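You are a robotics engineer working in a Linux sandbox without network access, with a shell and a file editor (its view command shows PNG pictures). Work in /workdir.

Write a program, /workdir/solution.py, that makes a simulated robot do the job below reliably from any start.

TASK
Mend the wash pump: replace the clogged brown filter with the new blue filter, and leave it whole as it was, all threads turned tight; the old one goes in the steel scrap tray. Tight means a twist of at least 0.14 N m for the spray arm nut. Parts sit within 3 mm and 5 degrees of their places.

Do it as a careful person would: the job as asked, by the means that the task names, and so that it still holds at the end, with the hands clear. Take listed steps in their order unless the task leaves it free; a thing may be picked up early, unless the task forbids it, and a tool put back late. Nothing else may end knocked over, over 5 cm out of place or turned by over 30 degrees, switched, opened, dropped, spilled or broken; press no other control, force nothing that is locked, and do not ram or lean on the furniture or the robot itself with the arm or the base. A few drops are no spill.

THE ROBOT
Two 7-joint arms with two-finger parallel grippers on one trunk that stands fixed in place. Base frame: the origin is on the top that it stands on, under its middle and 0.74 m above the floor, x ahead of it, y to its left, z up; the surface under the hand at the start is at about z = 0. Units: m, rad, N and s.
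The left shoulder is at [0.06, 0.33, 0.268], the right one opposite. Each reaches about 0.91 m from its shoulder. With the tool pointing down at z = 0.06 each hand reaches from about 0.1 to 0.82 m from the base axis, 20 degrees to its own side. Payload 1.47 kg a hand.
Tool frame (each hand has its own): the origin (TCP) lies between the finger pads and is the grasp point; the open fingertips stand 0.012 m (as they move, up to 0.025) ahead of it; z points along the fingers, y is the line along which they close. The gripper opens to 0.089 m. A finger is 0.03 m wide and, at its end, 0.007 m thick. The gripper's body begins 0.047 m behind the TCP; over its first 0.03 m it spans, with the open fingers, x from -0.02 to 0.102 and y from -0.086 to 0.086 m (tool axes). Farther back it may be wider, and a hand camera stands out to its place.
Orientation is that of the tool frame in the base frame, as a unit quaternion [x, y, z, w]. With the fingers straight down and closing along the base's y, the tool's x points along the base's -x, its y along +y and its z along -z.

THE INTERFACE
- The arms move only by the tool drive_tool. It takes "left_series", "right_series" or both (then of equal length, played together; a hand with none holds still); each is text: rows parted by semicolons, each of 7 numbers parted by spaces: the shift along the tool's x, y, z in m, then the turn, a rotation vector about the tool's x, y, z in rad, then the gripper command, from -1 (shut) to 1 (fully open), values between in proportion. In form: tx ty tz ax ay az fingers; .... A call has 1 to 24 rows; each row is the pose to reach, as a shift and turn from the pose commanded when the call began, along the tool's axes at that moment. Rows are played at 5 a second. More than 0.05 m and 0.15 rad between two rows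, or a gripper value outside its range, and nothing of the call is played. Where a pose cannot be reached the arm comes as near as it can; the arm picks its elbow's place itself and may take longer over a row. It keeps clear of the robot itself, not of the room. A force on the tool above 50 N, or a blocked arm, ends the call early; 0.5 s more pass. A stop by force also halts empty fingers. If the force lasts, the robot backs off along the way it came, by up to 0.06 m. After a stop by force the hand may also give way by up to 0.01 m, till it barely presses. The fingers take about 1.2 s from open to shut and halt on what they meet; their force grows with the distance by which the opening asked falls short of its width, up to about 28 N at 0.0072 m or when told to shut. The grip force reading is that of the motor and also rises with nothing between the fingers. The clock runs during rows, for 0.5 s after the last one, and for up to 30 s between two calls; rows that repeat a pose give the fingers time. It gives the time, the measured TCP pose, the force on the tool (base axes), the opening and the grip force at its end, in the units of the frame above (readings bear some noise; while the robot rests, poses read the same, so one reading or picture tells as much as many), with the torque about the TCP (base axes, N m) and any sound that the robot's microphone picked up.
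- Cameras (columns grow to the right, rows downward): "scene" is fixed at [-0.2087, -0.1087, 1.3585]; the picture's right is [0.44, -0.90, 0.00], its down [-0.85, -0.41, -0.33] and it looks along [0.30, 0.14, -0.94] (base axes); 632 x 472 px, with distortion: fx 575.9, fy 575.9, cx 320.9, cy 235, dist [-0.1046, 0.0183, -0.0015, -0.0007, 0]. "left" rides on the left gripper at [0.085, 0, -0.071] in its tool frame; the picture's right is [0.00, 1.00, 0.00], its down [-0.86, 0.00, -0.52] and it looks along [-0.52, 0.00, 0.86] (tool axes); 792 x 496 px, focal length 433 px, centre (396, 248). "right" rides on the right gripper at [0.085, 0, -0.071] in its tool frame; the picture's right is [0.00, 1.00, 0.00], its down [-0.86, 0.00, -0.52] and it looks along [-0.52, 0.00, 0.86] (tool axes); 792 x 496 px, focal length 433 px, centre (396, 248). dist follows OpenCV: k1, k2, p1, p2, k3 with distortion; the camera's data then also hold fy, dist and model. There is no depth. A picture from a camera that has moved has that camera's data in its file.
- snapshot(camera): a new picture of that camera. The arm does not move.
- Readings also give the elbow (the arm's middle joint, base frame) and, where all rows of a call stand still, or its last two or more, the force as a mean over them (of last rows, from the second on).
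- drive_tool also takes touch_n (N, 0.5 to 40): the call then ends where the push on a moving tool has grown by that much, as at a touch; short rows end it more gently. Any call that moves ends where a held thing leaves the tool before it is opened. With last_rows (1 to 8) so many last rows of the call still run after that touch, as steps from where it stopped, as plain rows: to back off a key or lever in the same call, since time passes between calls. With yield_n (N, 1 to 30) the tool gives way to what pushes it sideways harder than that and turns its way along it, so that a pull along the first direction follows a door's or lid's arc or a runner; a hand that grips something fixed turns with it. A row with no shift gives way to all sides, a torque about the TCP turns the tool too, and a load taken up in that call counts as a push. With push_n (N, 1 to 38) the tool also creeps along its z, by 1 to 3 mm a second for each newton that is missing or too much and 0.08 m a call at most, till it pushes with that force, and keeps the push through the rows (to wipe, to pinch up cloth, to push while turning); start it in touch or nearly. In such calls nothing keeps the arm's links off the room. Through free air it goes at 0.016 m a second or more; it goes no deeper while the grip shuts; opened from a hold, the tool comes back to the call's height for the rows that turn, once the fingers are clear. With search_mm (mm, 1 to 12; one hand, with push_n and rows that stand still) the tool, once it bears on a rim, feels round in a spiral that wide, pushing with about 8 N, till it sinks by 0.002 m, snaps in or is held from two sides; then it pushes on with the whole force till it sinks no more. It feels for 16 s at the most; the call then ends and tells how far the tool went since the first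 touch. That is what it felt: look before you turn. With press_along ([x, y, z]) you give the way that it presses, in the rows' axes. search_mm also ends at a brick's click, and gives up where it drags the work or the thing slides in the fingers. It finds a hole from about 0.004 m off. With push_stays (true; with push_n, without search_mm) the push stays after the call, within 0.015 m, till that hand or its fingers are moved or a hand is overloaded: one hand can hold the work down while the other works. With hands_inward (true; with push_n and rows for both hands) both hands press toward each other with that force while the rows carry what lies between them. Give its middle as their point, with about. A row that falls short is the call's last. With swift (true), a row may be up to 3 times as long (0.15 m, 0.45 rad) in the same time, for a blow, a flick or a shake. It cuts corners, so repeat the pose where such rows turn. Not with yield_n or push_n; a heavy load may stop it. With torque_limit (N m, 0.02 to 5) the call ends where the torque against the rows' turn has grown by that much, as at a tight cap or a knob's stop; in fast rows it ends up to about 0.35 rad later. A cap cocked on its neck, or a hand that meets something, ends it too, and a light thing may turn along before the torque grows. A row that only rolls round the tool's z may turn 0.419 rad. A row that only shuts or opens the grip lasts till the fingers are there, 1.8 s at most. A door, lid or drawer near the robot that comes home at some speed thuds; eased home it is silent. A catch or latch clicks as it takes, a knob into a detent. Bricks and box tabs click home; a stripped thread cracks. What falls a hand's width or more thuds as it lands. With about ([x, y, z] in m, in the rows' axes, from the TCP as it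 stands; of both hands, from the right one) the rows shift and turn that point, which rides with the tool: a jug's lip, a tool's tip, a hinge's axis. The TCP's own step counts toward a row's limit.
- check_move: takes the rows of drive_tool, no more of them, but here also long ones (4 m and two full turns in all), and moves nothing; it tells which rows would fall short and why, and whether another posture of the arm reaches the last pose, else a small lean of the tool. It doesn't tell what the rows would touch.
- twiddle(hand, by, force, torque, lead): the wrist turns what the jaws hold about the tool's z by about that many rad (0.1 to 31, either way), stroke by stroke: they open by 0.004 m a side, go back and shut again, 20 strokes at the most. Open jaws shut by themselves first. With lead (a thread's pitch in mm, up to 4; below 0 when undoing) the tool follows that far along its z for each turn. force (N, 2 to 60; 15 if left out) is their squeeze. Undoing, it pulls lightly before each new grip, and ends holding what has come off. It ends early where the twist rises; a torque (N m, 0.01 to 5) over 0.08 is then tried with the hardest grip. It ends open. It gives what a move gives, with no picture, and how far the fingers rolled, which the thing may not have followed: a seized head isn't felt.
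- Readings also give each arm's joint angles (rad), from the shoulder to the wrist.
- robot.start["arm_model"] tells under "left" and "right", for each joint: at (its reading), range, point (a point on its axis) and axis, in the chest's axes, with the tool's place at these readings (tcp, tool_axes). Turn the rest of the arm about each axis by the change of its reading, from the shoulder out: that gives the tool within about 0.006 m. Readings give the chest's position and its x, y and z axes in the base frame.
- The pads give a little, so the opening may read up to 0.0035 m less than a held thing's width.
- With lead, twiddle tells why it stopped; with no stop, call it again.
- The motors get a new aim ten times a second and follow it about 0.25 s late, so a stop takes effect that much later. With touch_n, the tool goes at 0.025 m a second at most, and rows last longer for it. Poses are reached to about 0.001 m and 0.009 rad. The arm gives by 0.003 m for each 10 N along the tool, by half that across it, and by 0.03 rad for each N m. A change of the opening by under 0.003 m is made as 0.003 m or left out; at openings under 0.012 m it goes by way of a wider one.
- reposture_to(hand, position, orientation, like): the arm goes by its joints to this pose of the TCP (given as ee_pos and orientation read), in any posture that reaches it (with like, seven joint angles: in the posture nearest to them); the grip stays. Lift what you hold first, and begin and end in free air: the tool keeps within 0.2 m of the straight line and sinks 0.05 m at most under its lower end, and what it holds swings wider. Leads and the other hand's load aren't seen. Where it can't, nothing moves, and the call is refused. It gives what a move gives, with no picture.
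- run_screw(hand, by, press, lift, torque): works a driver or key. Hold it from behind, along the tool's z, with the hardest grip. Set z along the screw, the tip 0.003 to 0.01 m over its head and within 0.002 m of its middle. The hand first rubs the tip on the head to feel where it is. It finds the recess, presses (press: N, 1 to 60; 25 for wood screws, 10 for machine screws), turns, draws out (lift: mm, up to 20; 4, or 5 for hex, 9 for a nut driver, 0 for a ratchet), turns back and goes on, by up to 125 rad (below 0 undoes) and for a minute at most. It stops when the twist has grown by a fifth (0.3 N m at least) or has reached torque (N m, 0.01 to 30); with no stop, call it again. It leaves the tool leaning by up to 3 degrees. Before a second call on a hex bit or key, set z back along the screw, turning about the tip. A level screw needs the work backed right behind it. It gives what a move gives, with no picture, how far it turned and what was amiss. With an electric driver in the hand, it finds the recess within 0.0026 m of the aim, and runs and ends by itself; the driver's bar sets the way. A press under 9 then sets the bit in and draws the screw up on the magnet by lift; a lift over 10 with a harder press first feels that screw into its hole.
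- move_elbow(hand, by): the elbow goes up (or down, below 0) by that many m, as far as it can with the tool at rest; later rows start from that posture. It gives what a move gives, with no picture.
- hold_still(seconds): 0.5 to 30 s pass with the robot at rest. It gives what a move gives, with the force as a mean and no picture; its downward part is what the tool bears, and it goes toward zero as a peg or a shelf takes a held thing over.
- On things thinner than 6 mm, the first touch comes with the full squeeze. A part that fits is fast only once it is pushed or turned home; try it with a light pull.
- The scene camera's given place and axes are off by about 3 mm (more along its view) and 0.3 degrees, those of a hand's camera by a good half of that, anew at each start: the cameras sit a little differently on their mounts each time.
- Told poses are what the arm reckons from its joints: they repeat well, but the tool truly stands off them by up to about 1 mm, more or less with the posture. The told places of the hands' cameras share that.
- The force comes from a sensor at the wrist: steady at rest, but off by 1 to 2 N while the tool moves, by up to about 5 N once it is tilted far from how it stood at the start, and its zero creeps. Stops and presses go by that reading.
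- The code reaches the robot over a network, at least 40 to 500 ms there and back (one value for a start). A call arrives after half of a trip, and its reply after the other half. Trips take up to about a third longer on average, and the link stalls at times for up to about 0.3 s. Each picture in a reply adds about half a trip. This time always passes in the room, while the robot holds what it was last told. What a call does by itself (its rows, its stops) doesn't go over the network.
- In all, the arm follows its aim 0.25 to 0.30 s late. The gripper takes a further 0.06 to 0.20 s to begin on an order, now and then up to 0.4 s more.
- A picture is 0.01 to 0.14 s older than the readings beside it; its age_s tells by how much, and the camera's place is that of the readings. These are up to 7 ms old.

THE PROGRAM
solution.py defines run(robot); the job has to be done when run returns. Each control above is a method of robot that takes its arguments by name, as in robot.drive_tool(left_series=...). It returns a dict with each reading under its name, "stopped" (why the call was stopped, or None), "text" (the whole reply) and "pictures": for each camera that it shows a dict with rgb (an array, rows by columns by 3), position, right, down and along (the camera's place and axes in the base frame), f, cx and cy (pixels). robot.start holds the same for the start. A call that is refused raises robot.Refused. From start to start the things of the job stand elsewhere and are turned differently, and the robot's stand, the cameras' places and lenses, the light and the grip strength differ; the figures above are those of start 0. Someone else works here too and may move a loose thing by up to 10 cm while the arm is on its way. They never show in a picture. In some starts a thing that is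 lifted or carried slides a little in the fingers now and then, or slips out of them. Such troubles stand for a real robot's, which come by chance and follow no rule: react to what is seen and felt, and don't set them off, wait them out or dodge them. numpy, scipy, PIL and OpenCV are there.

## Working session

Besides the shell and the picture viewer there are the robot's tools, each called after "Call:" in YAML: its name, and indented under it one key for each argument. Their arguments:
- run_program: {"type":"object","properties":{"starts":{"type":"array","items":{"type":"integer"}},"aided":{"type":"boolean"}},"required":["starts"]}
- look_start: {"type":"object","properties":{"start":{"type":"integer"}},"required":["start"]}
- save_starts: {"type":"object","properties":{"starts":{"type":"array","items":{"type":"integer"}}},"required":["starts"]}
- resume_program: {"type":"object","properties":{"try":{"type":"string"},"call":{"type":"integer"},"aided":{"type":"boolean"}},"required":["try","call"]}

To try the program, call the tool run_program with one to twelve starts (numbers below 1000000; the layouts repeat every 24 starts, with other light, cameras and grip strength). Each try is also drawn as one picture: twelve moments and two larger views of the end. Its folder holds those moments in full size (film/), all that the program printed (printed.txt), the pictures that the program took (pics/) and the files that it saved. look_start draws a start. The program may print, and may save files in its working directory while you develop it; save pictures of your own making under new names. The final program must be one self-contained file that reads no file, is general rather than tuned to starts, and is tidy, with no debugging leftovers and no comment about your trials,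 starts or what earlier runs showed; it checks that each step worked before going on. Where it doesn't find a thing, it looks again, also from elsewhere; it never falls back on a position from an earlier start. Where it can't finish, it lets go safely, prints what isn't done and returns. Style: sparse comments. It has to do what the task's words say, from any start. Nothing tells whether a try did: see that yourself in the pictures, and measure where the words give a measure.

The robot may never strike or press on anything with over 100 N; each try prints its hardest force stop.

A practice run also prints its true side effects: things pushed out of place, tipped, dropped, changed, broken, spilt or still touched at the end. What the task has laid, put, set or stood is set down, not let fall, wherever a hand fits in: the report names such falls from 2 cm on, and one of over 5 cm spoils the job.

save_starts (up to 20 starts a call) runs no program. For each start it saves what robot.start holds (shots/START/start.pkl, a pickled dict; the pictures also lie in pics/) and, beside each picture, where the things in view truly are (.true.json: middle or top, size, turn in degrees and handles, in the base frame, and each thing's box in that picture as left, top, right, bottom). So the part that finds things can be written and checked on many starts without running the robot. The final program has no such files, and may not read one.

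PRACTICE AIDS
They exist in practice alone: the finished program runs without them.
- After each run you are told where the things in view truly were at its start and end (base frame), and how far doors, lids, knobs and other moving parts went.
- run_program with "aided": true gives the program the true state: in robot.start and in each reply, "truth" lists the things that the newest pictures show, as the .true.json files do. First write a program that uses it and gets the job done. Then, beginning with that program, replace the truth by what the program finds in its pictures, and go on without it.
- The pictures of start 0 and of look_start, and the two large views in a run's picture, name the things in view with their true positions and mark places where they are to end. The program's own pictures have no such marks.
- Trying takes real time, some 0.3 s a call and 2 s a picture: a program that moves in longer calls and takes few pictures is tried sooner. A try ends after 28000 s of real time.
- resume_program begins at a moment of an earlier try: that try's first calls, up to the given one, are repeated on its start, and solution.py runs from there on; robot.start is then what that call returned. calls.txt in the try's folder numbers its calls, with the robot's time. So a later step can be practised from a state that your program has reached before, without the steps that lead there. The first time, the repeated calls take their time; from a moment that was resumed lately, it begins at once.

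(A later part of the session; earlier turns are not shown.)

```bash
cd /workdir/dev && cat m6_job.py
```

```text
class Job:
    STROKE = 2.1     # the wrist turns this far to either side of the radius
    TIGHT = 0.24     # N m, well over what is asked and under what turns the pump on the table

    def __init__(self, robot):
        self.robot = robot
        self.hand, self.idle_hand = Hand(robot, "left"), Hand(robot, "right")
        self.scene = Scene(robot, self.hand, [self.hand.shoulder, self.idle_hand.shoulder])
        self.things = self.scene.things
        self.arm_yaw = 0.0

    # Moving about

    def azimuth(self, pose):
        return self.hand.polar(pose)[1]

    def out_at(self, azimuth, radius, z, roll=0.0, lean=0.0):
        offset = [radius * np.cos(azimuth), radius * np.sin(azimuth), z]
        return Pose.tool(self.hand.shoulder * [1, 1, 0] + offset, azimuth + roll, lean)

    def over(self, pose, z, roll=0.0):
        return Pose.tool(pose.at_height(z).p, self.azimuth(pose) + roll)

    def check_hold(self):
        name = self.scene.held
        if name and self.hand.width < PARTS[name].width - 0.006:
            self.things[name] = self.hand.pose @ self.scene.in_hand
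            self.scene.held = None
            self.hand.rest(1.0)
            raise Trouble(f"the {name} slipped out of the fingers")

    def move(self, waypoints, step=0.03, within=0.0006):
        stopped = self.hand.follow(waypoints, step)
        if not stopped:
            self.hand.settle(waypoints[-1], within)
        self.check_hold()
        if stopped:
            raise Trouble(f"the hand was stopped on its way: {stopped}")

    def feel_to(self, goal, force):
        touched = self.hand.feel_to(goal, force)
        self.check_hold()
        return touched

    def travel(self, goal):
        outline = gripper_outline(max(self.hand.width, self.hand.opening))
        if self.scene.held:
            outline = np.vstack([outline, self.scene.in_hand.apply(part_outline(self.scene.held))])
        routes = plan_routes(self.hand, self.hand.pose, goal, outline, self.scene.terrain())
        route = next((route for route in routes[:5] if self.hand.can_follow(route)), None)
        if route is None:
            raise Trouble("there is no clear way for the hand")
        self.move(route, within=0.002)

    def rise_to(self, z):
        if self.hand.pose.p[2] < z:
            self.move([self.hand.pose.at_height(z)], within=0.01)

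    def unwind(self):
        """Brings the elbow back on top if it has swung far round."""
        if abs(self.hand.read("joint angles")[2]) > 1.2:
            azimuth = self.azimuth(self.hand.pose)
            goal = self.out_at(azimuth, 0.46, 0.37)
            self.travel(goal)
            self.hand.reposture(goal, like=[-azimuth, 0, 0, 1.7, 0, 1.4, 0])

    # Finding things

    def views_from(self, poses):
        views = []
        for pose in poses:
            try:
                self.travel(pose)
            except Trouble:
                continue
            views.append(self.scene.look())
        if not views:
            raise Trouble("the hand can't get to a place to look from")
        return views

    def sweep(self, wide):
        stops = (((-1.0, 0.5), (-0.6, 0.54), (-0.1, 0.5), (0.5, 0.46), (1.3, 0.36)) if wide
                 else ((1.0, 0.32), (0.3, 0.38), (-0.45, 0.38), (-1.1, 0.46)))
        return self.views_from([self.out_at(azimuth, radius, 0.36, lean=-0.35) for azimuth, radius in stops])

    def find_again(self, name):
        """Looks for a thing that isn't where it was: first round its last place, then over the whole table."""
        last = self.things[name]
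        radius, azimuth, *_ = self.hand.polar(last)
        self.rise_to(0.18)
        views = self.views_from([self.out_at(azimuth, np.clip(radius + 0.04, 0.26, 0.55), 0.33, roll)
                                 for roll in (-0.7, 0.7)])
        if self.scene.search(name, views, last):
            return
        for wide in (False, True):
            views += self.sweep(wide)
            if self.scene.search(name, views):
                return
        raise Trouble(f"the {name} is nowhere to be seen")

    def survey(self):
        idle = self.idle_hand
        idle.follow([idle.pose.at_height(0.38), Pose.tool([0.36, -0.2, 0.38], 2.2), Pose.tool([0.34, -0.39, 0.33], 1.1)])
        self.hand.reading = idle.reading
        self.rise_to(0.36)
        views, missing = [], [LEAFLET, PUMP, TRAY, NEW]
        for wide in (False, True):
            if missing:
                views += self.sweep(wide)
                missing = [name for name in missing if not self.scene.search(name, views)]
        if set(missing) - {LEAFLET}:
            raise Trouble(f"not found: {', '.join(missing)}")
        self.study_pump()
        for view in views:
            view.set_mount(self.scene.mount)
        self.scene.mark_bare(views)

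    def study_pump(self):
        """Measures the pump from several sides, and with it how the camera sits on the hand."""
        scene = self.scene
        for name in (OLD, ARM, NUT):
            self.things[name] = self.things[PUMP].at_height(PARTS[name].seat)
        for _ in range(3):
            views = self.views_from([self.over(self.things[PUMP], z, roll)
                                     for z, roll in ((0.26, 0), (0.2, 1.9), (0.2, 0), (0.2, -1.9))])
            scene.calibrate(views)
            if all(scene.confirm(PUMP, [view], keep=False) for view in views) and scene.confirm(PUMP, views):
                break
            self.find_again(PUMP)
        else:
            raise Trouble("the pump can't be measured")
        axis = self.things[PUMP].p[:2]
        guess, = candidates(ARM, PARTS[ARM].seat, views, scene.solids(ARM), axis, axis + 0.001, 1)
        scene.update(ARM, fit(ARM, guess, views, scene.solids(ARM), level=1e-5).pose)
        self.arm_yaw = self.things[ARM].yaw - self.things[PUMP].yaw

    # Taking a part

    def plan_grasp(self, name):
        """The tool's pose in the part's frame: as upright and as near the radius as the surroundings allow."""
        part, pose = PARTS[name], self.things[name]
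        radial = wrap(self.azimuth(pose) - pose.yaw)
        headings = (sorted((0.0, np.pi), key=lambda heading: abs(wrap(heading - radial))) if name == ARM
                    else [radial + roll for roll in (0, 0.5, -0.5, 1, -1, 1.5, -1.5, 2, -2)])
        terrain = self.scene.terrain(name, *((PUMP, *PARTS) if self.scene.on_post(name) else ()))
        outline = gripper_outline(part.width + 0.016)
        for lean in (0, 0.1, -0.1, 0.2, -0.2, 0.3, -0.3, 0.4, -0.4, -0.5):
            for heading in headings:
                grasp = Pose.tool((part.grip + 0.012 * abs(lean)) * UP, heading, lean)
                tool = pose @ grasp
                if self.hand.reaches(tool) and terrain.headroom(tool.apply(outline), 0.005) > 0:
                    return grasp
        raise Trouble(f"the {name} lies where the hand can't take it")

    def still_there(self, name, keep=True):
        """Looks at a part on the way to it, and searches for it if it has gone."""
        views = [self.scene.look()]
        if self.scene.on_post(name) and not self.scene.confirm(PUMP, views, keep):
            self.find_again(PUMP)
            return False
        if (name == NUT and self.scene.on_post(NUT)) or self.scene.confirm(name, views, keep):
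            return True
        self.find_again(name)
        return False

    def approach(self, name):
        """Brings the open fingers round the part, looking on the way; False if it has been moved meanwhile."""
        grasp = self.plan_grasp(name)
        self.hand.opening = FULL_OPENING
        self.travel((self.things[name] @ grasp).shifted(0.09 * UP))
        if not self.still_there(name):
            return False
        self.hand.opening = PARTS[name].width + 0.016
        self.move([(self.things[name] @ grasp).shifted(0.045 * UP)])
        if not self.still_there(name):
            return False
        tool = self.things[name] @ grasp
        self.hand.settle(tool.shifted(0.045 * UP))
        if self.feel_to(tool, 4) and self.hand.error(tool)[0] > 0.004:
            self.find_again(name)
            return False
        return self.still_there(name, keep=False)

    def grip(self, name):
        self.hand.set_opening(0)
        if abs(self.hand.width - PARTS[name].width) > 0.004:
            self.hand.set_opening(PARTS[name].width + 0.016)
            raise Trouble(f"the fingers didn't close on the {name}")

    def take(self, name):
        scene, hand = self.scene, self.hand
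        self.unwind()
        if not any(self.approach(name) for _ in range(4)):
            raise Trouble(f"the {name} can't be got at")
        self.grip(name)
        on_post = scene.on_post(name)
        if name == NUT and on_post:
            self.unscrew()
        in_hand = hand.pose.inverse() @ self.things[name]
        scene.held, scene.in_hand = name, in_hand.shifted([0, -in_hand.p[1], 0])
        rise = STUD_TOP + 0.015 - self.things[name].p[2] if on_post else 0.03
        if self.feel_to(hand.pose.shifted(rise * UP), 9):
            self.let_go()
            raise Trouble(f"the {name} doesn't come free")
        if name == NUT and on_post:
            hand.raise_elbow()
        scene.look()

    # Setting a part down

    def parking_place(self, name):
        """A free, well seen place on the table near the pump, with room for the hand."""
        grip = self.scene.in_hand
        tool = Pose(-grip.R.T @ grip.p, grip.R.T)
        footprint = part_outline(name)
        outline = np.vstack([tool.apply(gripper_outline(PARTS[name].width + 0.025)) + 0.003 * UP, footprint + 0.002 * UP])
        cells = self.scene.cells[self.scene.bare]
        offset = cells[:, :2] - self.hand.shoulder[:2]
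        radius, azimuth = np.hypot(*offset.T), np.arctan2(offset[:, 1], offset[:, 0])
        distance = np.linalg.norm(cells - self.things[PUMP].p, axis=1)
        terrain, places = self.scene.terrain(), []
        for yaw in np.arange(24) * np.pi / 12:
            spin, roll = Pose.flat(0, 0, 0, yaw), abs(wrap(yaw + tool.yaw - azimuth))
            usable = (radius > 0.24) & (radius < 0.55) & (roll < 1.9) & (offset[:, 0] > 0.05)
            points = cells[usable][:, None] + spin.apply(outline)
            crowding = sum(terrain.headroom(points, margin) < 0 for margin in (0.03, 0.045))
            unseen = 1 - self.scene.bare_share(points[:, -len(footprint):])
            cost = (distance + 0.08 * roll + 1.5 * np.maximum(0.3 - radius, 0))[usable] + 0.06 * crowding + 2 * unseen
            cost[(terrain.headroom(points, 0.018) < 0) | (unseen > 0.3)] = np.inf
            if np.isfinite(cost).any():
                places.append((cost.min(), spin.shifted(cells[usable][cost.argmin()])))
        if not places:
            raise Trouble(f"there is no free place for the {name}")
        return min(places, key=lambda place: place[0])[1]

    def place_on(self, name, base):
        """Where the held part is to rest in the tray or on the pump, turned so that the hand gets there."""
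        pose = self.things[base].at_height(TRAY_FLOOR if base == TRAY else PARTS[name].seat)
        tool = self.scene.in_hand.inverse()
        radial = self.azimuth(pose) - (pose @ tool).yaw
        for yaw in (self.arm_yaw, self.arm_yaw + np.pi) if name == ARM else radial + np.array([0, 0.8, -0.8, 1.6, -1.6]):
            place = pose @ Pose.flat(0, 0, 0, yaw)
            if self.hand.reaches(place @ tool):
                return place
        return None

    def tool_at(self, place):
        return place @ self.scene.in_hand.inverse()

    def height_of_held(self):
        return (self.hand.pose @ self.scene.in_hand).p[2]

    def lower(self, place):
        """Lowers the held part until it bears; gives how far that is above its place."""
        self.feel_to(self.hand.pose.at_height(self.tool_at(place).p[2] - 0.005), 4)
        return self.height_of_held() - place.p[2]

    def let_go(self):
        name = self.scene.held
        resting = self.hand.pose @ self.scene.in_hand
        self.things[name], self.scene.held = Pose.flat(*resting.p, resting.yaw), None
        self.hand.set_opening(PARTS[name].width + 0.016)
        self.move([self.hand.pose.shifted(0.08 * UP)], within=0.005)

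    def park(self, name):
        place = self.parking_place(name)
        self.travel(self.tool_at(place).shifted(0.025 * UP))
        self.scene.look()
        self.move([self.tool_at(place).shifted(0.025 * UP)], within=0.002)
        if self.lower(place) > 0.008 and self.lower(place) > 0.008:
            self.scene.bare &= np.linalg.norm(self.scene.cells - place.p, axis=2) > 0.05
            raise Trouble(f"something is in the way under the {name}")
        self.let_go()
        self.things[name] = self.things[name].at_height(0.0)
        if not self.scene.confirm(name, [self.scene.look()]):
            self.find_again(name)

    def bring_over(self, name, base, z):
        """Holds the part at height z right over its place on the base, and gives that place."""
        for _ in range(4):
            place = self.place_on(name, base)
            if place is None or (name == NUT and self.scene.in_hand.inverse().tilt < np.pi - 0.05):
                self.park(name)
                raise Trouble(f"the {name} has to be gripped anew")
            self.travel(self.tool_at(place.at_height(z)))
            if not self.scene.confirm(base, [self.scene.look()]):
                self.find_again(base)
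                continue
            place = self.place_on(name, base) or place
            self.move([self.tool_at(place.at_height(z))], within=0.0004)
            return place
        raise Trouble(f"the {base} can't be made out")

    def scrap(self, name):
        place = self.bring_over(name, TRAY, TRAY_RIM + 0.02)
        if self.lower(place) > 0.008 and self.lower(place) > 0.008:
            raise Trouble(f"the {name} doesn't go down into the tray")
        self.let_go()
        if not self.scene.confirm(name, [self.scene.look()], rise=0.003):
            self.find_again(name)
        if not self.scene.in_tray(name):
            raise Trouble(f"the {name} isn't in the tray")

    def thread_on(self, name, depth, tolerance):
        """Lowers the held part over the post until its underside is at the given height."""
        place = self.bring_over(name, PUMP, STUD_TOP + 0.014).at_height(depth)
        for attempt in range(4):
            if self.lower(place) < tolerance:
                return
            self.scene.look()
            if self.height_of_held() - depth < tolerance:
                return
            if attempt % 2:
                self.hand.feel_for_hole()
                self.check_hold()
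        self.feel_to(self.tool_at(place.at_height(STUD_TOP + 0.014)), 9)
        raise Trouble(f"the {name} doesn't go over the post")

    def seat(self, name):
        self.thread_on(name, PARTS[name].seat, 0.003)
        self.let_go()
        if not self.is_seated(name, [self.scene.look()]):
            raise Trouble(f"the {name} doesn't sit right")

    def is_seated(self, name, views):
        if not (self.scene.confirm(PUMP, views) and self.scene.confirm(name, views, rise=0.004)):
            return False
        place = self.things[PUMP].inverse() @ self.things[name]
        askew = abs(wrap(2 * (place.yaw - self.arm_yaw))) / 2 if name == ARM else 0.0
        return np.hypot(*place.p[:2]) < 0.0028 and abs(place.p[2] - PARTS[name].seat) < 0.003 and askew < 0.06

    # The nut

    def regrip(self, roll):
        """Opens, turns the wrist back, centres it on the stud and grips the nut again."""
        hand = self.hand
        hand.set_opening(0.052)
        hand.roll(hand.polar(hand.pose)[2] - roll)
        self.scene.confirm(PUMP, [self.scene.look()])
        hand.settle(self.over(self.things[PUMP], self.things[NUT].p[2] + PARTS[NUT].grip, roll))
        self.grip(NUT)

    def turn_nut(self, angle, **options):
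        """Turns the gripped nut, inwards if the angle is positive, and follows its thread."""
        before = self.hand.polar(self.hand.pose)[2]
        stopped = self.hand.roll(angle, angle / (2 * np.pi) * PITCH, **options)
        turned = before - self.hand.polar(self.hand.pose)[2]
        height = self.things[NUT].p[2] - turned / (2 * np.pi) * PITCH
        self.things[NUT] = self.things[NUT].at_height(np.clip(height, PARTS[NUT].seat, STUD_TOP))
        return stopped

    def unscrew(self):
        hand = self.hand
        for _ in range(20):
            self.turn_nut(hand.polar(hand.pose)[2] - self.STROKE)
            if not hand.feel_to(hand.pose.shifted(0.004 * UP), 4, 0.002):
                self.things[NUT] = self.things[PUMP].at_height(hand.pose.p[2] - PARTS[NUT].grip)
                return
            self.regrip(-self.STROKE)
        raise Trouble("the nut doesn't come off")

    def draw_tight(self):
        """Turns on in small steps; whether the twist rose to that of a tight nut."""
        twists = [0.0]
        for _ in range(12):
            self.hand.roll(0.04)
            twists.append(self.hand.read("wrist_torque")[2])
            if np.mean(twists[-2:]) > self.TIGHT:
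                return True
        return False

    def screw_on(self, name):
        hand, seat = self.hand, PARTS[name].seat
        self.thread_on(name, STUD_TOP - 0.003, 0.002)
        self.things[name], self.scene.held = self.things[PUMP].at_height(STUD_TOP - 0.003), None
        for _ in range(20):
            if self.turn_nut(hand.polar(hand.pose)[2] + self.STROKE, torque_limit=0.15) and self.draw_tight():
                break
            self.regrip(self.STROKE)
        else:
            raise Trouble("the nut doesn't get tight")
        hand.set_opening(0.06)
        self.move([hand.pose.shifted(0.08 * UP)], within=0.005)
        if self.things[name].p[2] > seat + 0.002:
            raise Trouble("the nut went tight before it was down")

    # The job

    def transfer(self, name, deliver, attempts=6):
        for attempts_left in reversed(range(attempts)):
            try:
                if self.scene.held != name:
                    self.take(name)
                return deliver(name)
            except Trouble as trouble:
                if not attempts_left:
                    raise
                print(f"Trying again: {trouble}.")
                if self.scene.held != name:
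                    self.hand.set_opening(max(self.hand.opening, 0.06))
                    self.find_again(name)

    def inspect(self):
        scene = self.scene
        views = self.views_from([self.over(self.things[TRAY], 0.2)])
        if not (scene.confirm(OLD, views, rise=0.003) and scene.in_tray(OLD)):
            self.find_again(TRAY)
            self.find_again(OLD)
            if not scene.in_tray(OLD):
                self.transfer(OLD, self.scrap)
        views = self.views_from([self.over(self.things[PUMP], 0.23, roll) for roll in (-0.6, 0.6)])
        if not self.is_seated(NEW, views):
            raise Trouble("the blue filter isn't seen in its place")
        arm = fit(ARM, self.things[ARM], views, scene.solids(ARM), level=1e-5)
        if abs(wrap(2 * (arm.pose.yaw - self.things[PUMP].yaw - self.arm_yaw))) / 2 > np.radians(5):
            raise Trouble("the spray arm has turned")

    def withdraw(self):
        """Sets down what is held and takes the open hand up."""
        hand = self.hand
        with suppress(Trouble, self.robot.Refused):
            if self.scene.held:
                self.park(self.scene.held)
        with suppress(Trouble, self.robot.Refused):
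            if self.scene.held:
                hand.feel_to(hand.pose.at_height(0.02), 4)
            hand.set_opening(max(hand.opening, 0.06))
            hand.follow([hand.pose.at_height(max(hand.pose.p[2], 0.3))])

    def steps(self):
        return [
            ("find the pump, the tray and the blue filter", self.survey),
            ("take the nut off", lambda: self.transfer(NUT, self.park)),
            ("take the spray arm off", lambda: self.transfer(ARM, self.park)),
            ("put the brown filter in the tray", lambda: self.transfer(OLD, self.scrap)),
            ("fit the blue filter", lambda: self.transfer(NEW, self.seat)),
            ("refit the spray arm", lambda: self.transfer(ARM, self.seat)),
            ("screw the nut tight", lambda: self.transfer(NUT, self.screw_on)),
            ("check the result", self.inspect),
        ]


def run(robot):
    job = Job(robot)
    steps = job.steps()
    try:
        while steps:
            steps[0][1]()
            steps.pop(0)
        print("The pump has its new filter, the nut is tight and the old filter is in the tray.")
    except (Trouble, robot.Refused) as trouble:
        print(f"Stopped: {trouble}. Not done: {'; '.join(title for title, _ in steps)}.")
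    job.withdraw()
```

```bash
cd /workdir/dev && cat spy.py; cat data.py; ls ../runs
```

```text
# ---- development logging only ----
import json as _json, builtins as _b, time as _time, traceback as _tb, inspect as _insp
_NAMES = {'spray arm nut': NUT, 'white spray arm': ARM, 'clogged brown filter': OLD, 'blue filter': NEW, 'wash pump': PUMP, 'steel scrap tray': TRAY, 'leaflet': LEAFLET}
_S = dict(clock=0, truth={}, log=[], n=0, job=None)
def _t(*a): open('trace.txt', 'a').write('%4d %6.1f ' % (_S['n'], _S['clock']) + ' '.join(str(x) for x in a) + '\n')
def print(*a): _t('PRINT', *a); _b.print(*a)
def _where():
    return '>'.join(f.function for f in _insp.stack(0)[::-1] if f.function in vars(Job) and f.function not in ('transfer', 'move', 'feel_to'))
class _Spy:
    def __init__(s, r): s.r = r; s.start = r.start; s.Refused = r.Refused
    def __getattr__(s, k):
        def call(**kw):
            _S['n'] += 1
            r = getattr(s.r, k)(**kw)
            if 'left_ee_pos' in r:
                _S['clock'] = r['clock']
                open('calls2.txt', 'a').write(f"{_S['n']} {k} {_where()} t={r['clock']} {r['left_ee_pos']} q={r['left_joint angles']} F={r['left_ft_force']} T={r['left_wrist_torque']} w={r['left_gripper_width']} {(r['stopped'] or '')[:90]} {[l for l in r['text'].split(chr(10)) if 'sound' in l or 'heard' in l]}\n")
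            elif k == 'check_move' and 'fall short' in r['text']: _t('check_move', r['text'][:200].replace('\n', ' '))
            if k == 'snapshot':
                j = _S['job']; pic = r['pictures'][kw['camera']]; name = 'd%03d_%s' % (len(_S['log']), _where().replace('>', '-'))
                for t in r.get('truth', []):
                    n = _NAMES.get(t['name'])
                    if n:
                        p = Pose.flat(t['centre'][0], t['centre'][1], t['foot_top_z'][0], np.radians(t['yaw']))
                        _S['truth'][n] = (p @ Pose.flat(-0.009, 0, 0) if n == PUMP else p, t['tilt'])
                cv2.imwrite(name + '.jpg', pic['rgb'][:, :, ::-1], [1, 97])
                _S['log'].append(dict(name=name, cam='left', held=j.scene.held, truth=r.get('truth', []), tcp=j.hand.pose.p.tolist(), R=j.hand.pose.R.tolist(), width=j.hand.width, mount=j.scene.mount.tolist(),
                                      believed={n: [p.p.tolist(), p.R.tolist()] for n, p in j.things.items()}, pic={a: np.asarray(v).tolist() for a, v in pic.items() if a != 'rgb'}))
                _json.dump(_S['log'], open('log.json', 'w'))
                _t('look', name)
            return r
        return call
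def _err(n, p):
    if n not in _S['truth']: return p.p.round(4)
    q, tilt = _S['truth'][n]
    return f'{p.p.round(4)} err {((p.p - q.p) * 1000).round(1)} yaw {np.degrees(wrap(2 * (p.yaw - q.yaw))) / 2 * (n not in (NUT, OLD, NEW)):.1f} tilt {np.degrees(p.tilt):.1f}/{tilt}'
def _wrap(cls, name, after):
    f = getattr(cls, name)
    def g(self, *a, **k):
        r = f(self, *a, **k); after(self, r, *a, **k); return r
    setattr(cls, name, g)
_wrap(Scene, 'believes', lambda s, r, n, si, v: _t('   ', 'yes' if r else 'NO ', n, 'sup %.2f seen %.2f doubt %.2f' % (si.support, si.seen, si.doubt * 1000), _err(n, si.pose)))
_wrap(Scene, 'measure_grip', lambda s, r, v: _t('    grip', s.held, (s.in_hand.p * 1000).round(1), _err(s.held, s.hand.pose @ s.in_hand)))
_wrap(Scene, 'calibrate', lambda s, r, v: _t('mount', (s.mount * 1000).round(1)))
_wrap(Job, 'lower', lambda s, r, p: _t('lower', s.scene.held, round(r * 1000, 1), s.hand.read('ft_force')))
_wrap(Job, 'parking_place', lambda s, r, n: _t('parking', n, r.p, round(np.degrees(r.yaw))))
_wrap(Job, 'turn_nut', lambda s, r, *a, **k: _t('turn', round(a[0], 2), s.things[NUT].p[2].round(4), s.hand.read('ft_force'), s.hand.read('wrist_torque'), (r or '')[:70]))
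_wrap(Job, 'draw_tight', lambda s, r: _t('tight', r, s.hand.read('wrist_torque')))
_wrap(Hand, 'feel_for_hole', lambda s, r: print('hole search'))
_wrap(Hand, 'reposture', lambda s, r, *a, **k: print('unwound'))
_wrap(Job, 'find_again', lambda s, r, n: print('found again', n, _err(n, s.things[n])))
_wrap(Job, '__init__', lambda s, r, robot: _S.update(job=s))
_run = run
def run(robot):
    np.set_printoptions(suppress=True, precision=4)
    _run(_Spy(robot))
import json, glob, cv2, numpy as np
exec(open('/workdir/dev/m1_base.py').read())
NAMES = {'spray arm nut': NUT, 'white spray arm': ARM, 'clogged brown filter': OLD, 'blue filter': NEW,
         'wash pump': PUMP, 'steel scrap tray': TRAY, 'leaflet': LEAFLET}
def true_poses(truth):
    out = {}
    for t in truth:
        n = NAMES.get(t['name'])
        if not n: continue
        p = Pose.flat(t['centre'][0], t['centre'][1], t['foot_top_z'][0], np.radians(t['yaw']))
        if n == PUMP: p = p @ Pose.flat(-0.009, 0, 0)
        out[n] = p
    return out
def run_log(d):
    log = json.load(open(d + '/log.json')); known = {}
    for e in log:
        known = {**known, **true_poses(e['truth'])}
        e['things'] = known; e['dir'] = d; e['tag'] = e['name'][5:]
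        e['tool'] = Pose(np.array(e['tcp']), np.array(e['R']))
    return log
def picture(e):
    p = dict(e['pic']); p['rgb'] = cv2.imread(f"{e['dir']}/{e['name']}.jpg")[:, :, ::-1].copy(); return p
RUNS = sorted(glob.glob('/workdir/runs/012_start*')) + sorted(glob.glob('/workdir/runs/011_start*'))
003_start0
004_start0
005_start0
006_start0
007_start0
008_start0
009_start0
010_start0
011_start1
011_start16
011_start22
011_start8
012_start1
012_start10
012_start11
012_start12
012_start13
012_start2
012_start3
012_start4
012_start5
012_start6
012_start7
012_start9
013_start9
014_start11
014_start14
014_start15
014_start17
014_start18
014_start19
014_start20
014_start21
014_start23
014_start5
014_start7
014_start8
```

```bash
cd /workdir/runs && for s in 7 23 5; do echo == $s; grep -E "turn|tight|lower nut" 014_start$s/trace.txt | tail -14; done; grep draw_tight 014_start7/calls2.txt | cut -c1-260; grep draw_tight 014_start23/calls2.txt | cut -c1-260; ls 014_start7 | grep -v jpg
```

```text
== 7
 120  212.9 lower nut -0.1 [0.1 0.3 1.1]
 250  413.8 lower nut 1.8 [-1.3 -3.  -1.9]
 251  415.9 turn 2.1 0.1094 [ 1.7 -2.4 -0.1] [-0.08 -0.01  0.  ] 
 258  428.6 turn 4.19 0.1082 [-3.2 -2.7  1. ] [-0.04  0.12  0.02] 
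 266  442.4 turn 4.2 0.1071 [-3.  -1.7  1.6] [-0.12  0.13  0.02] 
 271  452.9 turn 4.2 0.1059 [-2.8 -1.6  0.9] [-0.06  0.07  0.03] 
 276  463.6 turn 4.19 0.1047 [-3.  -2.3  1.4] [-0.06  0.05  0.01] 
 281  473.5 turn 4.2 0.1036 [-3.  -1.9  4.2] [0.05 0.05 0.02] 
 289  487.4 turn 4.2 0.1024 [-6.1 -2.8  2.6] [-0.03  0.15  0.03] 
 296  500.0 turn 4.2 0.1012 [-3.7 -2.6  1.2] [-0.07  0.02  0.02] 
 304  514.3 turn 4.2 0.1001 [-3.3 -2.9  1.3] [0.   0.02 0.03] 
 312  528.5 turn 4.2 0.1 [ 3.4 -0.5  0.6] [ 0.04 -0.01 -0.19] stopped in row 11 (left hand): the torque grew by the amount asked; th
 316  532.9 tight True [0.05 0.   0.43]
 328  553.7 PRINT The pump has its new filter, the nut is tight and the old filter is in the tray.
== 23
 114  161.1 turn -4.2 0.1111 [-5.2 -0.8  1. ] [-0.04  0.08  0.  ] 
 123  171.8 lower nut 0.6 [-0.5  0.3  1.4]
 318  394.1 lower nut 1.6 [0.  0.  1.2]
 319  396.0 turn 2.1 0.1094 [-4.3  0.3  2.4] [0.41 0.19 0.  ] 
 324  404.6 turn 4.19 0.1082 [-3.8  0.1  2.1] [0.2  0.25 0.02] 
 332  415.8 turn 4.2 0.1071 [-4.3  2.1  3.3] [-0.06 -0.06  0.02] 
 339  426.1 turn 4.2 0.1059 [-5.1  1.4  2. ] [ 0.01 -0.02  0.02] 
 346  436.4 turn 4.21 0.1047 [-0.8  0.5  0.4] [-0.05  0.05  0.01] 
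 354  447.0 turn 4.2 0.1036 [-0.8 -1.3  1.8] [0.03 0.05 0.03] 
 362  457.8 turn 4.19 0.1024 [-4.1  1.7  3.2] [-0.02  0.12  0.02] 
 368  468.0 turn 4.2 0.1012 [-4.7  1.5  2.3] [-0.07  0.03  0.02] 
 376  479.0 turn 4.2 0.1001 [1.2 4.1 1.8] [ 0.05  0.01 -0.01] 
 384  489.1 turn 4.2 0.1 [ 2.5 -0.6  0.3] [-0.11  0.04 -0.13] stopped in row 7 (left hand): the torque grew by the amount asked; the
 391  494.6 tight True [-0.1   0.08  0.33]
== 5
 118  176.8 lower nut -0.2 [-1.1  0.4  0.8]
 239  338.1 lower nut 1.1 [-0.2 -0.1  0.8]
 240  339.9 turn 2.1 0.1094 [-3.6  3.1  1.8] [-0.37  0.08  0.04] 
 247  351.0 turn 4.2 0.1082 [-0.2  6.   2.1] [ 0.04 -0.1   0.04] 
 255  362.6 turn 4.21 0.1071 [-1.3  6.7  2.3] [-0.24 -0.13  0.04] 
 263  374.2 turn 4.2 0.1059 [1.4 8.9 1.9] [-0.2  -0.14  0.02] 
 269  384.0 turn 4.2 0.1047 [-4.5  2.7  1.4] [-0.14 -0.12  0.02] 
 276  394.7 turn 4.21 0.1036 [-0.8  4.4  0.1] [-0.22 -0.19  0.03] 
 281  403.7 turn 4.21 0.1024 [-1.9  5.6  2.2] [ 0.05 -0.04  0.01] 
 287  413.5 turn 4.2 0.1012 [3.1 7.7 1.3] [-0.26 -0.23  0.03] 
 295  425.1 turn 4.21 0.1001 [3.2 6.5 1. ] [-0.01 -0.22  0.02] 
 302  434.8 turn 4.2 0.1 [ 2.6 -2.  -0.1] [-0.03 -0.08 -0.02] stopped in row 7 (left hand): the torque grew by the amount asked; the
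 308  439.8 tight True [-0.22 -0.04  0.25]
 319  455.0 PRINT The pump has its new filter, the nut is tight and the old filter is in the tray.
313 drive_tool screw_on>draw_tight t=529.6 [0.1705, 0.1518, 0.125] q=[1.506, -1.007, -0.565, 3.014, -0.527, 1.117, -1.546] F=[3.1, 0.9, 1.0] T=[0.13, -0.13, 0.25] w=0.0376  []
314 drive_tool screw_on>draw_tight t=530.8 [0.1704, 0.1517, 0.125] q=[1.513, -1.009, -0.571, 3.012, -0.534, 1.119, -1.576] F=[3.1, 2.0, 1.3] T=[0.02, -0.02, 0.22] w=0.0376  []
315 drive_tool screw_on>draw_tight t=531.9 [0.1705, 0.1518, 0.125] q=[1.517, -1.016, -0.579, 3.014, -0.541, 1.122, -1.609] F=[3.0, 2.1, 1.3] T=[0.11, -0.17, 0.24] w=0.0376  []
316 drive_tool screw_on>draw_tight t=532.9 [0.17, 0.1517, 0.1249] q=[1.525, -1.016, -0.583, 3.012, -0.546, 1.126, -1.637] F=[2.3, 0.9, 0.5] T=[0.05, 0.0, 0.43] w=0.038  []
385 drive_tool screw_on>draw_tight t=489.9 [0.1706, 0.1493, 0.1254] q=[1.204, -0.894, -0.22, 3.026, -0.199, 1.009, 0.305] F=[4.4, 0.5, 1.0] T=[-0.15, 0.14, 0.15] w=0.0372  []
386 drive_tool screw_on>draw_tight t=490.7 [0.1706, 0.1493, 0.1254] q=[1.211, -0.894, -0.229, 3.026, -0.206, 1.011, 0.272] F=[4.0, 0.3, 0.7] T=[-0.2, 0.11, 0.15] w=0.0372  []
387 drive_tool screw_on>draw_tight t=491.4 [0.1705, 0.1492, 0.1253] q=[1.232, -0.897, -0.253, 3.025, -0.229, 1.014, 0.248] F=[4.3, 0.3, 0.7] T=[-0.2, 0.14, 0.22] w=0.0372  []
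388 drive_tool screw_on>draw_tight t=492.2 [0.1706, 0.1492, 0.1253] q=[1.239, -0.899, -0.262, 3.025, -0.236, 1.016, 0.211] F=[2.7, -3.6, 0.3] T=[-0.18, 0.17, 0.18] w=0.0372  []
389 drive_tool screw_on>draw_tight t=493.0 [0.1706, 0.1492, 0.1253] q=[1.244, -0.899, -0.272, 3.023, -0.243, 1.016, 0.176] F=[2.2, -4.4, 0.7] T=[-0.12, 0.16, 0.24] w=0.0372  []
390 drive_tool screw_on>draw_tight t=493.8 [0.1706, 0.1492, 0.1253] q=[1.253, -0.899, -0.281, 3.023, -0.25, 1.018, 0.14] F=[1.5, -4.4, 0.5] T=[-0.13, 0.11, 0.24] w=0.0372  []
391 drive_tool screw_on>draw_tight t=494.6 [0.1704, 0.1493, 0.1253] q=[1.258, -0.906, -0.284, 3.025, -0.258, 1.019, 0.112] F=[1.8, -4.2, 0.7] T=[-0.1, 0.08, 0.33] w=0.0372  []
calls.txt
calls2.txt
film
film.png
log.json
pics
printed.txt
solution.py
trace.txt
```

```bash
cd /workdir/runs && for d in 014_start*; do echo == $d; awk '/mount/{exit} {print}' $d/trace.txt | grep -E "yes|NO" | awk '{print $3,$4,$5,$6,$7,$8,$9,$10,$11,$12,$13,$14,$15,$16,$17,$18,$19,$20,$21,$22}' | grep -E "yes|leaflet" | cut -c1-140; done
```

```text
== 014_start11
yes leaflet sup 0.80 seen 2.08 doubt 0.18 [0.4911 0.0657 0. ] err [-0.9 -0.3 0. ] yaw -0.2 tilt
yes leaflet sup 0.55 seen 0.72 doubt 0.51 [ 0.0856 -0.1643 -0. ] err [-406.4 -230.3 -0. ] yaw 79.9
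yes leaflet sup 0.46 seen 0.83 doubt 0.90 [ 0.0495 0.168 -0. ] err [-442.5 102. -0. ] yaw 79.0
NO leaflet sup 0.31 seen 0.78 doubt 0.69 [ 0.193 -0.1978 0. ] err [-299. -263.8 0. ] yaw -9.5
yes leaflet sup 0.40 seen 1.01 doubt 0.74 [ 0.2029 -0.2875 0. ] err [-289.1 -353.5 0. ] yaw -6.0
NO leaflet sup 0.32 seen 0.58 doubt 1.84 [ 0.0063 -0.0468 0. ] err [-485.7 -112.8 0. ] yaw 80.4
yes pump sup 0.76 seen 1.37 doubt 0.25 [0.1696 0.1511 0. ] err [-0.4 1.1 0. ] yaw -0.1 tilt
yes tray sup 0.96 seen 1.58 doubt 0.21 [ 0.2009 -0.1595 0. ] err [0.9 0.5 0. ] yaw -89.8
yes tray sup 0.44 seen 0.70 doubt 0.54 [ 0.4716 0.1872 -0. ] err [271.6 347.2 -0. ] yaw -80.2
yes blue filter sup 0.94 seen 2.23 doubt 0.17 [0.2699 0.4902 0. ] err [-1.1 -0.8 0. ] yaw -0.0
== 014_start14
yes leaflet sup 0.85 seen 1.97 doubt 0.17 [0.457 0.043 0. ] err [-2. 1. 0.] yaw 0.4 tilt 0.0/0
NO leaflet sup 0.31 seen 0.76 doubt 0.70 [ 0.1911 -0.198 0. ] err [-267.9 -240. 0. ] yaw -6.5
NO leaflet sup 0.30 seen 1.05 doubt 0.78 [ 0.2011 -0.2835 0. ] err [-257.9 -325.5 0. ] yaw -3.4
yes leaflet sup 0.54 seen 0.72 doubt 0.50 [ 0.0838 -0.1647 -0. ] err [-375.2 -206.7 -0. ] yaw 83.1
yes leaflet sup 0.43 seen 0.83 doubt 1.01 [0.0566 0.175 0. ] err [-402.4 133. 0. ] yaw 74.7 tilt
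NO leaflet sup 0.42 seen 0.56 doubt 2.05 [0.0512 0.2593 0. ] err [-407.8 217.3 0. ] yaw 43.4 tilt
yes pump sup 0.75 seen 1.38 doubt 0.26 [0.1676 0.1502 0. ] err [-2.4 0.2 0. ] yaw -0.2 tilt
yes tray sup 0.93 seen 1.62 doubt 0.22 [ 0.1995 -0.1597 0. ] err [-0.5 0.3 0. ] yaw -89.9
yes tray sup 0.53 seen 0.89 doubt 0.36 [0.4451 0.1637 0. ] err [245.1 323.7 0. ] yaw -82.5 tilt
yes tray sup 0.48 seen 0.95 doubt 0.35 [0.4677 0.1668 0. ] err [267.7 326.8 0. ] yaw -82.5 tilt
yes blue filter sup 0.88 seen 2.80 doubt 0.19 [0.2448 0.4043 0. ] err [-2.2 -1.7 0. ] yaw 0.0
== 014_start15
yes leaflet sup 0.68 seen 2.16 doubt 0.19 [0.4767 0.1354 0. ] err [-1.3 -0.6 0. ] yaw -0.2 tilt
NO leaflet sup 0.32 seen 0.75 doubt 0.81 [ 0.1936 -0.1926 0. ] err [-284.4 -328.6 0. ] yaw -9.9
yes leaflet sup 0.54 seen 0.73 doubt 0.50 [ 0.0859 -0.1635 -0. ] err [-392.1 -299.5 -0. ] yaw 79.8
NO leaflet sup 0.30 seen 1.01 doubt 0.82 [ 0.2036 -0.2832 0. ] err [-274.4 -419.2 0. ] yaw -5.5
yes leaflet sup 0.39 seen 0.82 doubt 0.53 [ 0.6493 0.0627 -0. ] err [171.3 -73.3 -0. ] yaw -86.2
NO leaflet sup 0.24 seen 0.87 doubt 0.63 [ 0.1688 -0.022 0. ] err [-309.2 -158. 0. ] yaw -1.6
yes pump sup 0.69 seen 1.39 doubt 0.26 [0.1698 0.1519 0. ] err [-0.2 1.9 0. ] yaw 0.3 tilt
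yes pump sup 0.43 seen 1.12 doubt 0.42 [0.134 0.1051 0. ] err [-36. -44.9 0. ] yaw -72.1 tilt
yes tray sup 0.96 seen 1.61 doubt 0.22 [ 0.2011 -0.1587 -0. ] err [ 1.1 1.3 -0. ] yaw
yes tray sup 0.68 seen 0.95 doubt 0.55 [ 0.1615 0.163 -0. ] err [-38.5 323. -0. ] yaw 89.9
yes tray sup 0.47 seen 1.69 doubt 1.25 [ 0.201 -0.1386 0. ] err [ 1. 21.4 0. ] yaw
yes tray sup 0.47 seen 0.98 doubt 0.72 [ 0.1611 0.1091 -0. ] err [-38.9 269.1 -0. ] yaw 88.7
yes tray sup 0.44 seen 1.17 doubt 0.89 [ 0.1608 0.1835 -0. ] err [-39.2 343.5 -0. ] yaw -89.1
yes blue filter sup 0.89 seen 2.52 doubt 0.18 [0.2226 0.4391 0. ] err [-2.4 1.1 0. ] yaw -0.0
== 014_start17
yes leaflet sup 0.81 seen 2.96 doubt 0.16 [0.5272 0.2735 0. ] err [2.2 0.5 0. ] yaw -0.2 tilt
yes leaflet sup 0.56 seen 0.72 doubt 0.50 [ 0.0889 -0.1674 -0. ] err [-436.1 -440.4 -0. ] yaw 83.0
NO leaflet sup 0.32 seen 1.02 doubt 0.83 [ 0.2071 -0.2843 -0. ] err [-317.9 -557.3 -0. ] yaw -3.0
NO leaflet sup 0.32 seen 0.77 doubt 0.70 [ 0.196 -0.1961 0. ] err [-329. -469.1 0. ] yaw -6.6
yes leaflet sup 0.48 seen 0.83 doubt 1.03 [0.0599 0.1739 0. ] err [-465.1 -99.1 0. ] yaw 75.7 tilt
NO leaflet sup 0.22 seen 0.90 doubt 0.62 [ 0.1741 -0.0261 0. ] err [-350.9 -299.1 0. ] yaw 0.8
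yes pump sup 0.77 seen 1.38 doubt 0.23 [0.1723 0.1504 0. ] err [2.3 0.4 0. ] yaw 0.2 tilt
yes pump sup 0.45 seen 1.16 doubt 0.39 [0.1366 0.1029 0. ] err [-33.4 -47.1 0. ] yaw -71.7 tilt
yes tray sup 0.93 seen 1.59 doubt 0.25 [ 0.2047 -0.161 0. ] err [ 4.7 -1. 0. ] yaw
yes tray sup 0.44 seen 1.00 doubt 0.40 [0.5345 0.1502 0. ] err [334.5 310.2 0. ] yaw -83.4 tilt
yes tray sup 0.44 seen 0.98 doubt 0.62 [ 0.1659 0.1632 -0. ] err [-34.1 323.2 -0. ] yaw 89.9
yes blue filter sup 0.96 seen 2.43 doubt 0.17 [0.2797 0.4275 0. ] err [0.7 2.5 0. ] yaw -0.0
== 014_start18
yes leaflet sup 0.89 seen 2.33 doubt 0.16 [ 0.4487 0.0619 -0. ] err [-1.3 1.9 -0. ] yaw -0.1
yes leaflet sup 0.56 seen 0.72 doubt 0.50 [ 0.0858 -0.163 -0. ] err [-364.2 -223. -0. ] yaw -84.0
NO leaflet sup 0.31 seen 1.03 doubt 0.81 [ 0.2035 -0.2822 0. ] err [-246.5 -342.2 0. ] yaw 9.9
NO leaflet sup 0.33 seen 0.76 doubt 0.67 [ 0.1947 -0.1983 0. ] err [-255.3 -258.3 0. ] yaw 6.4
yes leaflet sup 0.44 seen 0.96 doubt 0.42 [ 0.5475 -0.0661 -0. ] err [ 97.5 -126.1 -0. ] yaw
yes leaflet sup 0.50 seen 0.82 doubt 0.94 [ 0.0578 0.1744 -0. ] err [-392.2 114.4 -0. ] yaw 88.4
yes leaflet sup 0.47 seen 0.82 doubt 0.59 [ 0.5984 -0.0725 -0. ] err [ 148.4 -132.5 -0. ] yaw
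yes pump sup 0.76 seen 1.38 doubt 0.25 [0.1699 0.1513 0. ] err [-0.1 1.3 0. ] yaw 0.3 tilt
yes pump sup 0.45 seen 1.11 doubt 0.40 [0.1339 0.1042 0. ] err [-36.1 -45.8 0. ] yaw -71.7 tilt
yes tray sup 0.96 seen 1.61 doubt 0.21 [ 0.202 -0.1582 -0. ] err [ 2. 1.8 -0. ] yaw
yes tray sup 0.42 seen 0.98 doubt 0.56 [ 0.163 0.1624 -0. ] err [-37. 322.4 -0. ] yaw -89.9
yes tray sup 0.47 seen 0.91 doubt 0.36 [0.5023 0.18 0. ] err [302.3 340. 0. ] yaw -6.2 tilt
yes blue filter sup 0.98 seen 2.35 doubt 0.17 [0.2989 0.4197 0. ] err [-2.1 0.7 0. ] yaw -0.0
== 014_start19
yes leaflet sup 0.95 seen 2.47 doubt 0.16 [0.534 0.0926 0. ] err [-0. -0.4 0. ] yaw -0.1 tilt
yes leaflet sup 0.53 seen 0.72 doubt 0.50 [ 0.0836 -0.1666 -0. ] err [-450.4 -259.6 -0. ] yaw 86.7
yes leaflet sup 0.42 seen 0.83 doubt 1.19 [ 0.0526 0.1702 -0. ] err [-481.4 77.2 -0. ] yaw 82.5
NO leaflet sup 0.34 seen 0.74 doubt 0.61 [ 0.1902 -0.2015 0. ] err [-343.8 -294.5 0. ] yaw -3.1
yes leaflet sup 0.37 seen 0.99 doubt 0.77 [ 0.2002 -0.2868 -0. ] err [-333.8 -379.8 -0. ] yaw 0.4
yes leaflet sup 0.59 seen 0.79 doubt 0.47 [ 0.6552 -0.0182 -0. ] err [ 121.2 -111.2 -0. ] yaw
yes leaflet sup 0.41 seen 0.56 doubt 1.84 [ 0.0544 0.2567 -0. ] err [-479.6 163.7 -0. ] yaw 47.1
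yes pump sup 0.83 seen 1.39 doubt 0.22 [0.1691 0.1496 0. ] err [-0.9 -0.4 0. ] yaw -0.3 tilt
yes pump sup 0.46 seen 1.11 doubt 0.40 [0.1329 0.103 0. ] err [-37.1 -47. 0. ] yaw -72.3 tilt
yes tray sup 0.96 seen 1.56 doubt 0.21 [ 0.1989 -0.1618 0. ] err [-1.1 -1.8 0. ] yaw 89.8
yes blue filter sup 0.98 seen 2.36 doubt 0.16 [ 0.2061 0.4736 -0. ] err [ 1.1 0.6 -0. ]
== 014_start20
yes leaflet sup 0.79 seen 2.21 doubt 0.16 [0.4486 0.0388 0. ] err [ 1.6 -2.2 0. ] yaw 0.4
yes leaflet sup 0.52 seen 0.70 doubt 0.53 [ 0.0796 -0.1675 -0. ] err [-367.4 -208.5 -0. ] yaw -87.2
yes leaflet sup 0.38 seen 1.01 doubt 0.72 [ 0.2032 -0.2848 0. ] err [-243.8 -325.8 0. ] yaw 6.2
NO leaflet sup 0.34 seen 0.75 doubt 0.59 [ 0.1929 -0.2023 0. ] err [-254.1 -243.3 0. ] yaw 3.3
yes leaflet sup 0.49 seen 0.82 doubt 1.05 [ 0.0567 0.1708 -0. ] err [-390.3 129.8 -0. ] yaw 86.4
yes pump sup 0.76 seen 1.39 doubt 0.22 [0.1706 0.1489 0. ] err [ 0.6 -1.1 0. ] yaw -0.2
yes pump sup 0.45 seen 1.12 doubt 0.40 [0.1346 0.102 0. ] err [-35.4 -48. 0. ] yaw -71.9 tilt
yes tray sup 0.95 seen 1.59 doubt 0.23 [ 0.2017 -0.1621 -0. ] err [ 1.7 -2.1 -0. ] yaw
yes tray sup 0.49 seen 0.91 doubt 0.35 [0.4891 0.1638 0. ] err [289.1 323.8 0. ] yaw -2.5 tilt
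yes blue filter sup 0.98 seen 2.15 doubt 0.17 [ 0.1646 0.4847 -0. ] err [ 1.6 0.7 -0. ]
== 014_start21
yes leaflet sup 0.80 seen 2.41 doubt 0.16 [0.5198 0.093 0. ] err [-0.2 -0. 0. ] yaw 0.4 tilt
NO leaflet sup 0.32 seen 0.78 doubt 0.78 [ 0.194 -0.1987 0. ] err [-326. -291.7 0. ] yaw -3.7
yes leaflet sup 0.46 seen 0.83 doubt 1.04 [ 0.0557 0.1693 -0. ] err [-464.3 76.3 -0. ] yaw 80.9
yes leaflet sup 0.53 seen 0.72 doubt 0.51 [ 0.0856 -0.1639 -0. ] err [-434.4 -256.9 -0. ] yaw 85.8
NO leaflet sup 0.30 seen 1.01 doubt 0.85 [ 0.2038 -0.2838 0. ] err [-316.2 -376.8 0. ] yaw -0.3
yes pump sup 0.80 seen 1.42 doubt 0.23 [0.171 0.1508 0. ] err [1. 0.8 0. ] yaw 0.2 tilt
yes pump sup 0.42 seen 1.15 doubt 0.39 [ 0.1346 0.1037 -0. ] err [-35.4 -46.3 -0. ] yaw -71.9
yes tray sup 0.93 seen 1.59 doubt 0.23 [ 0.202 -0.1594 -0. ] err [ 2. 0.6 -0. ] yaw
yes tray sup 0.46 seen 1.67 doubt 1.53 [ 0.202 -0.1358 -0. ] err [ 2. 24.2 -0. ] yaw
yes blue filter sup 0.98 seen 2.41 doubt 0.17 [ 0.2937 0.3959 -0. ] err [-0.3 1.9 -0. ] yaw
== 014_start23
yes leaflet sup 0.96 seen 2.74 doubt 0.14 [0.5235 0.1962 0. ] err [0.5 0.2 0. ] yaw -0.5 tilt
NO leaflet sup 0.34 seen 0.77 doubt 0.63 [ 0.1933 -0.2002 0. ] err [-329.7 -396.2 0. ] yaw 6.4
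yes leaflet sup 0.42 seen 0.83 doubt 0.94 [ 0.0493 0.1667 -0. ] err [-473.7 -29.3 -0. ] yaw -84.5
yes leaflet sup 0.54 seen 0.72 doubt 0.51 [ 0.0858 -0.1641 -0. ] err [-437.2 -360.1 -0. ] yaw -84.3
NO leaflet sup 0.33 seen 1.02 doubt 0.80 [ 0.2025 -0.2834 0. ] err [-320.5 -479.4 0. ] yaw 9.7
NO leaflet sup 0.35 seen 0.58 doubt 1.76 [ 0.0053 -0.0447 0. ] err [-517.7 -240.7 0. ] yaw -84.7
yes pump sup 0.78 seen 1.37 doubt 0.24 [0.1704 0.1511 0. ] err [0.4 1.1 0. ] yaw -0.1 tilt
yes tray sup 0.95 seen 1.56 doubt 0.22 [ 0.2014 -0.1593 -0. ] err [ 1.4 0.7 -0. ] yaw
yes tray sup 0.71 seen 0.91 doubt 0.39 [ 0.5072 0.0752 -0. ] err [307.2 235.2 -0. ] yaw -6.9
yes tray sup 0.44 seen 1.02 doubt 0.53 [ 0.1639 0.1632 -0. ] err [-36.1 323.2 -0. ] yaw 89.6
yes tray sup 0.48 seen 1.66 doubt 1.26 [ 0.2014 -0.1404 0. ] err [ 1.4 19.6 0. ] yaw
yes tray sup 0.46 seen 0.98 doubt 0.36 [ 0.526 0.3148 -0. ] err [326. 474.8 -0. ] yaw -6.4
yes blue filter sup 0.97 seen 2.38 doubt 0.17 [0.2952 0.4289 0. ] err [0.2 0.9 0. ] yaw 0.0
== 014_start5
yes leaflet sup 0.80 seen 2.51 doubt 0.15 [ 0.5199 0.103 -0. ] err [ 2.9 -2. -0. ] yaw
yes leaflet sup 0.54 seen 0.72 doubt 0.51 [ 0.0872 -0.1659 -0. ] err [-429.8 -270.9 -0. ] yaw 84.9
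yes leaflet sup 0.48 seen 0.81 doubt 1.11 [ 0.0607 0.1674 -0. ] err [-456.3 62.4 -0. ] yaw 76.6
NO leaflet sup 0.33 seen 0.78 doubt 0.67 [ 0.1965 -0.2018 0. ] err [-320.5 -306.8 0. ] yaw -4.6
NO leaflet sup 0.31 seen 1.01 doubt 0.81 [ 0.2046 -0.2838 0. ] err [-312.4 -388.8 0. ] yaw -2.3
yes leaflet sup 0.47 seen 0.85 doubt 0.44 [0.6493 0.0009 0. ] err [ 132.3 -104.1 0. ] yaw -89.4
yes pump sup 0.75 seen 1.39 doubt 0.24 [ 0.1732 0.1481 -0. ] err [ 3.2 -1.9 -0. ] yaw
yes pump sup 0.43 seen 1.17 doubt 0.42 [ 0.1373 0.1009 -0. ] err [-32.7 -49.1 -0. ] yaw -71.8
yes tray sup 0.78 seen 1.59 doubt 0.25 [ 0.2041 -0.1614 -0. ] err [ 4.1 -1.4 -0. ] yaw
yes blue filter sup 0.85 seen 2.80 doubt 0.19 [ 0.2292 0.4117 -0. ] err [ 3.2 0.7 -0. ]
== 014_start7
yes leaflet sup 0.88 seen 2.63 doubt 0.15 [0.5133 0.0452 0. ] err [1.3 1.2 0. ] yaw -0.5 tilt
yes leaflet sup 0.55 seen 0.72 doubt 0.50 [ 0.0857 -0.1636 -0. ] err [-426.3 -207.6 -0. ] yaw -79.1
yes leaflet sup 0.36 seen 1.02 doubt 0.74 [ 0.2035 -0.2824 0. ] err [-308.5 -326.4 0. ] yaw 14.6
yes leaflet sup 0.37 seen 0.76 doubt 0.59 [ 0.1939 -0.1926 0. ] err [-318.1 -236.6 0. ] yaw 11.2
yes leaflet sup 0.48 seen 0.69 doubt 1.49 [ 0.6459 -0.073 -0. ] err [ 133.9 -117. -0. ] yaw
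NO leaflet sup 0.28 seen 0.71 doubt 2.78 [ 0.0329 -0.0761 0. ] err [-479.1 -120.1 0. ] yaw -64.5
yes pump sup 0.73 seen 1.41 doubt 0.24 [0.1706 0.1517 0. ] err [0.6 1.7 0. ] yaw 0.0 tilt
yes pump sup 0.48 seen 1.16 doubt 0.38 [0.1347 0.1044 0. ] err [-35.3 -45.6 0. ] yaw -71.8 tilt
yes tray sup 0.96 seen 1.59 doubt 0.21 [ 0.2018 -0.1587 -0. ] err [ 1.8 1.3 -0. ] yaw
yes tray sup 0.48 seen 0.97 doubt 0.41 [ 0.5351 0.1676 -0. ] err [335.1 327.6 -0. ] yaw -11.7
yes tray sup 0.56 seen 0.61 doubt 0.41 [ 0.4853 -0.0673 -0. ] err [285.3 92.7 -0. ] yaw -11.6
yes blue filter sup 0.98 seen 2.34 doubt 0.16 [ 0.2799 0.4543 -0. ] err [ 0.9 2.3 -0. ]
== 014_start8
yes leaflet sup 0.84 seen 1.81 doubt 0.20 [0.4697 0.0149 0. ] err [-4.3 -1.1 0. ] yaw -0.4 tilt
yes leaflet sup 0.54 seen 0.72 doubt 0.52 [ 0.0822 -0.1634 -0. ] err [-391.8 -179.4 -0. ] yaw 83.5
NO leaflet sup 0.34 seen 0.76 doubt 0.64 [ 0.1895 -0.2003 0. ] err [-284.5 -216.3 0. ] yaw -6.1
NO leaflet sup 0.30 seen 1.03 doubt 0.96 [ 0.2012 -0.2858 0. ] err [-272.8 -301.8 0. ] yaw -1.0
yes leaflet sup 0.45 seen 0.83 doubt 1.08 [ 0.0525 0.1715 -0. ] err [-421.5 155.5 -0. ] yaw 79.6
yes leaflet sup 0.59 seen 1.65 doubt 0.36 [ 0.4787 -0.0725 0. ] err [ 4.7 -88.5 0. ] yaw
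NO leaflet sup 0.35 seen 0.56 doubt 1.93 [ 0.0031 -0.043 -0. ] err [-470.9 -59. -0. ] yaw 82.7
yes pump sup 0.80 seen 1.38 doubt 0.25 [0.1683 0.1508 0. ] err [-1.7 0.8 0. ] yaw -0.3 tilt
yes pump sup 0.43 seen 1.26 doubt 0.39 [ 0.14 0.0982 -0. ] err [-30. -51.8 -0. ] yaw -73.7
yes pump sup 0.42 seen 1.07 doubt 0.54 [ 0.1288 0.1067 -0. ] err [-41.2 -43.3 -0. ] yaw -80.9
yes tray sup 0.96 seen 1.61 doubt 0.21 [ 0.1974 -0.1591 -0. ] err [-2.6 0.9 -0. ] yaw 89.8
yes tray sup 0.45 seen 0.78 doubt 0.42 [0.5004 0.1445 0. ] err [300.4 304.5 0. ] yaw -84.4 tilt
yes blue filter sup 0.96 seen 2.87 doubt 0.17 [0.2106 0.3961 0. ] err [-2.4 0.1 0. ] yaw 0.0
```

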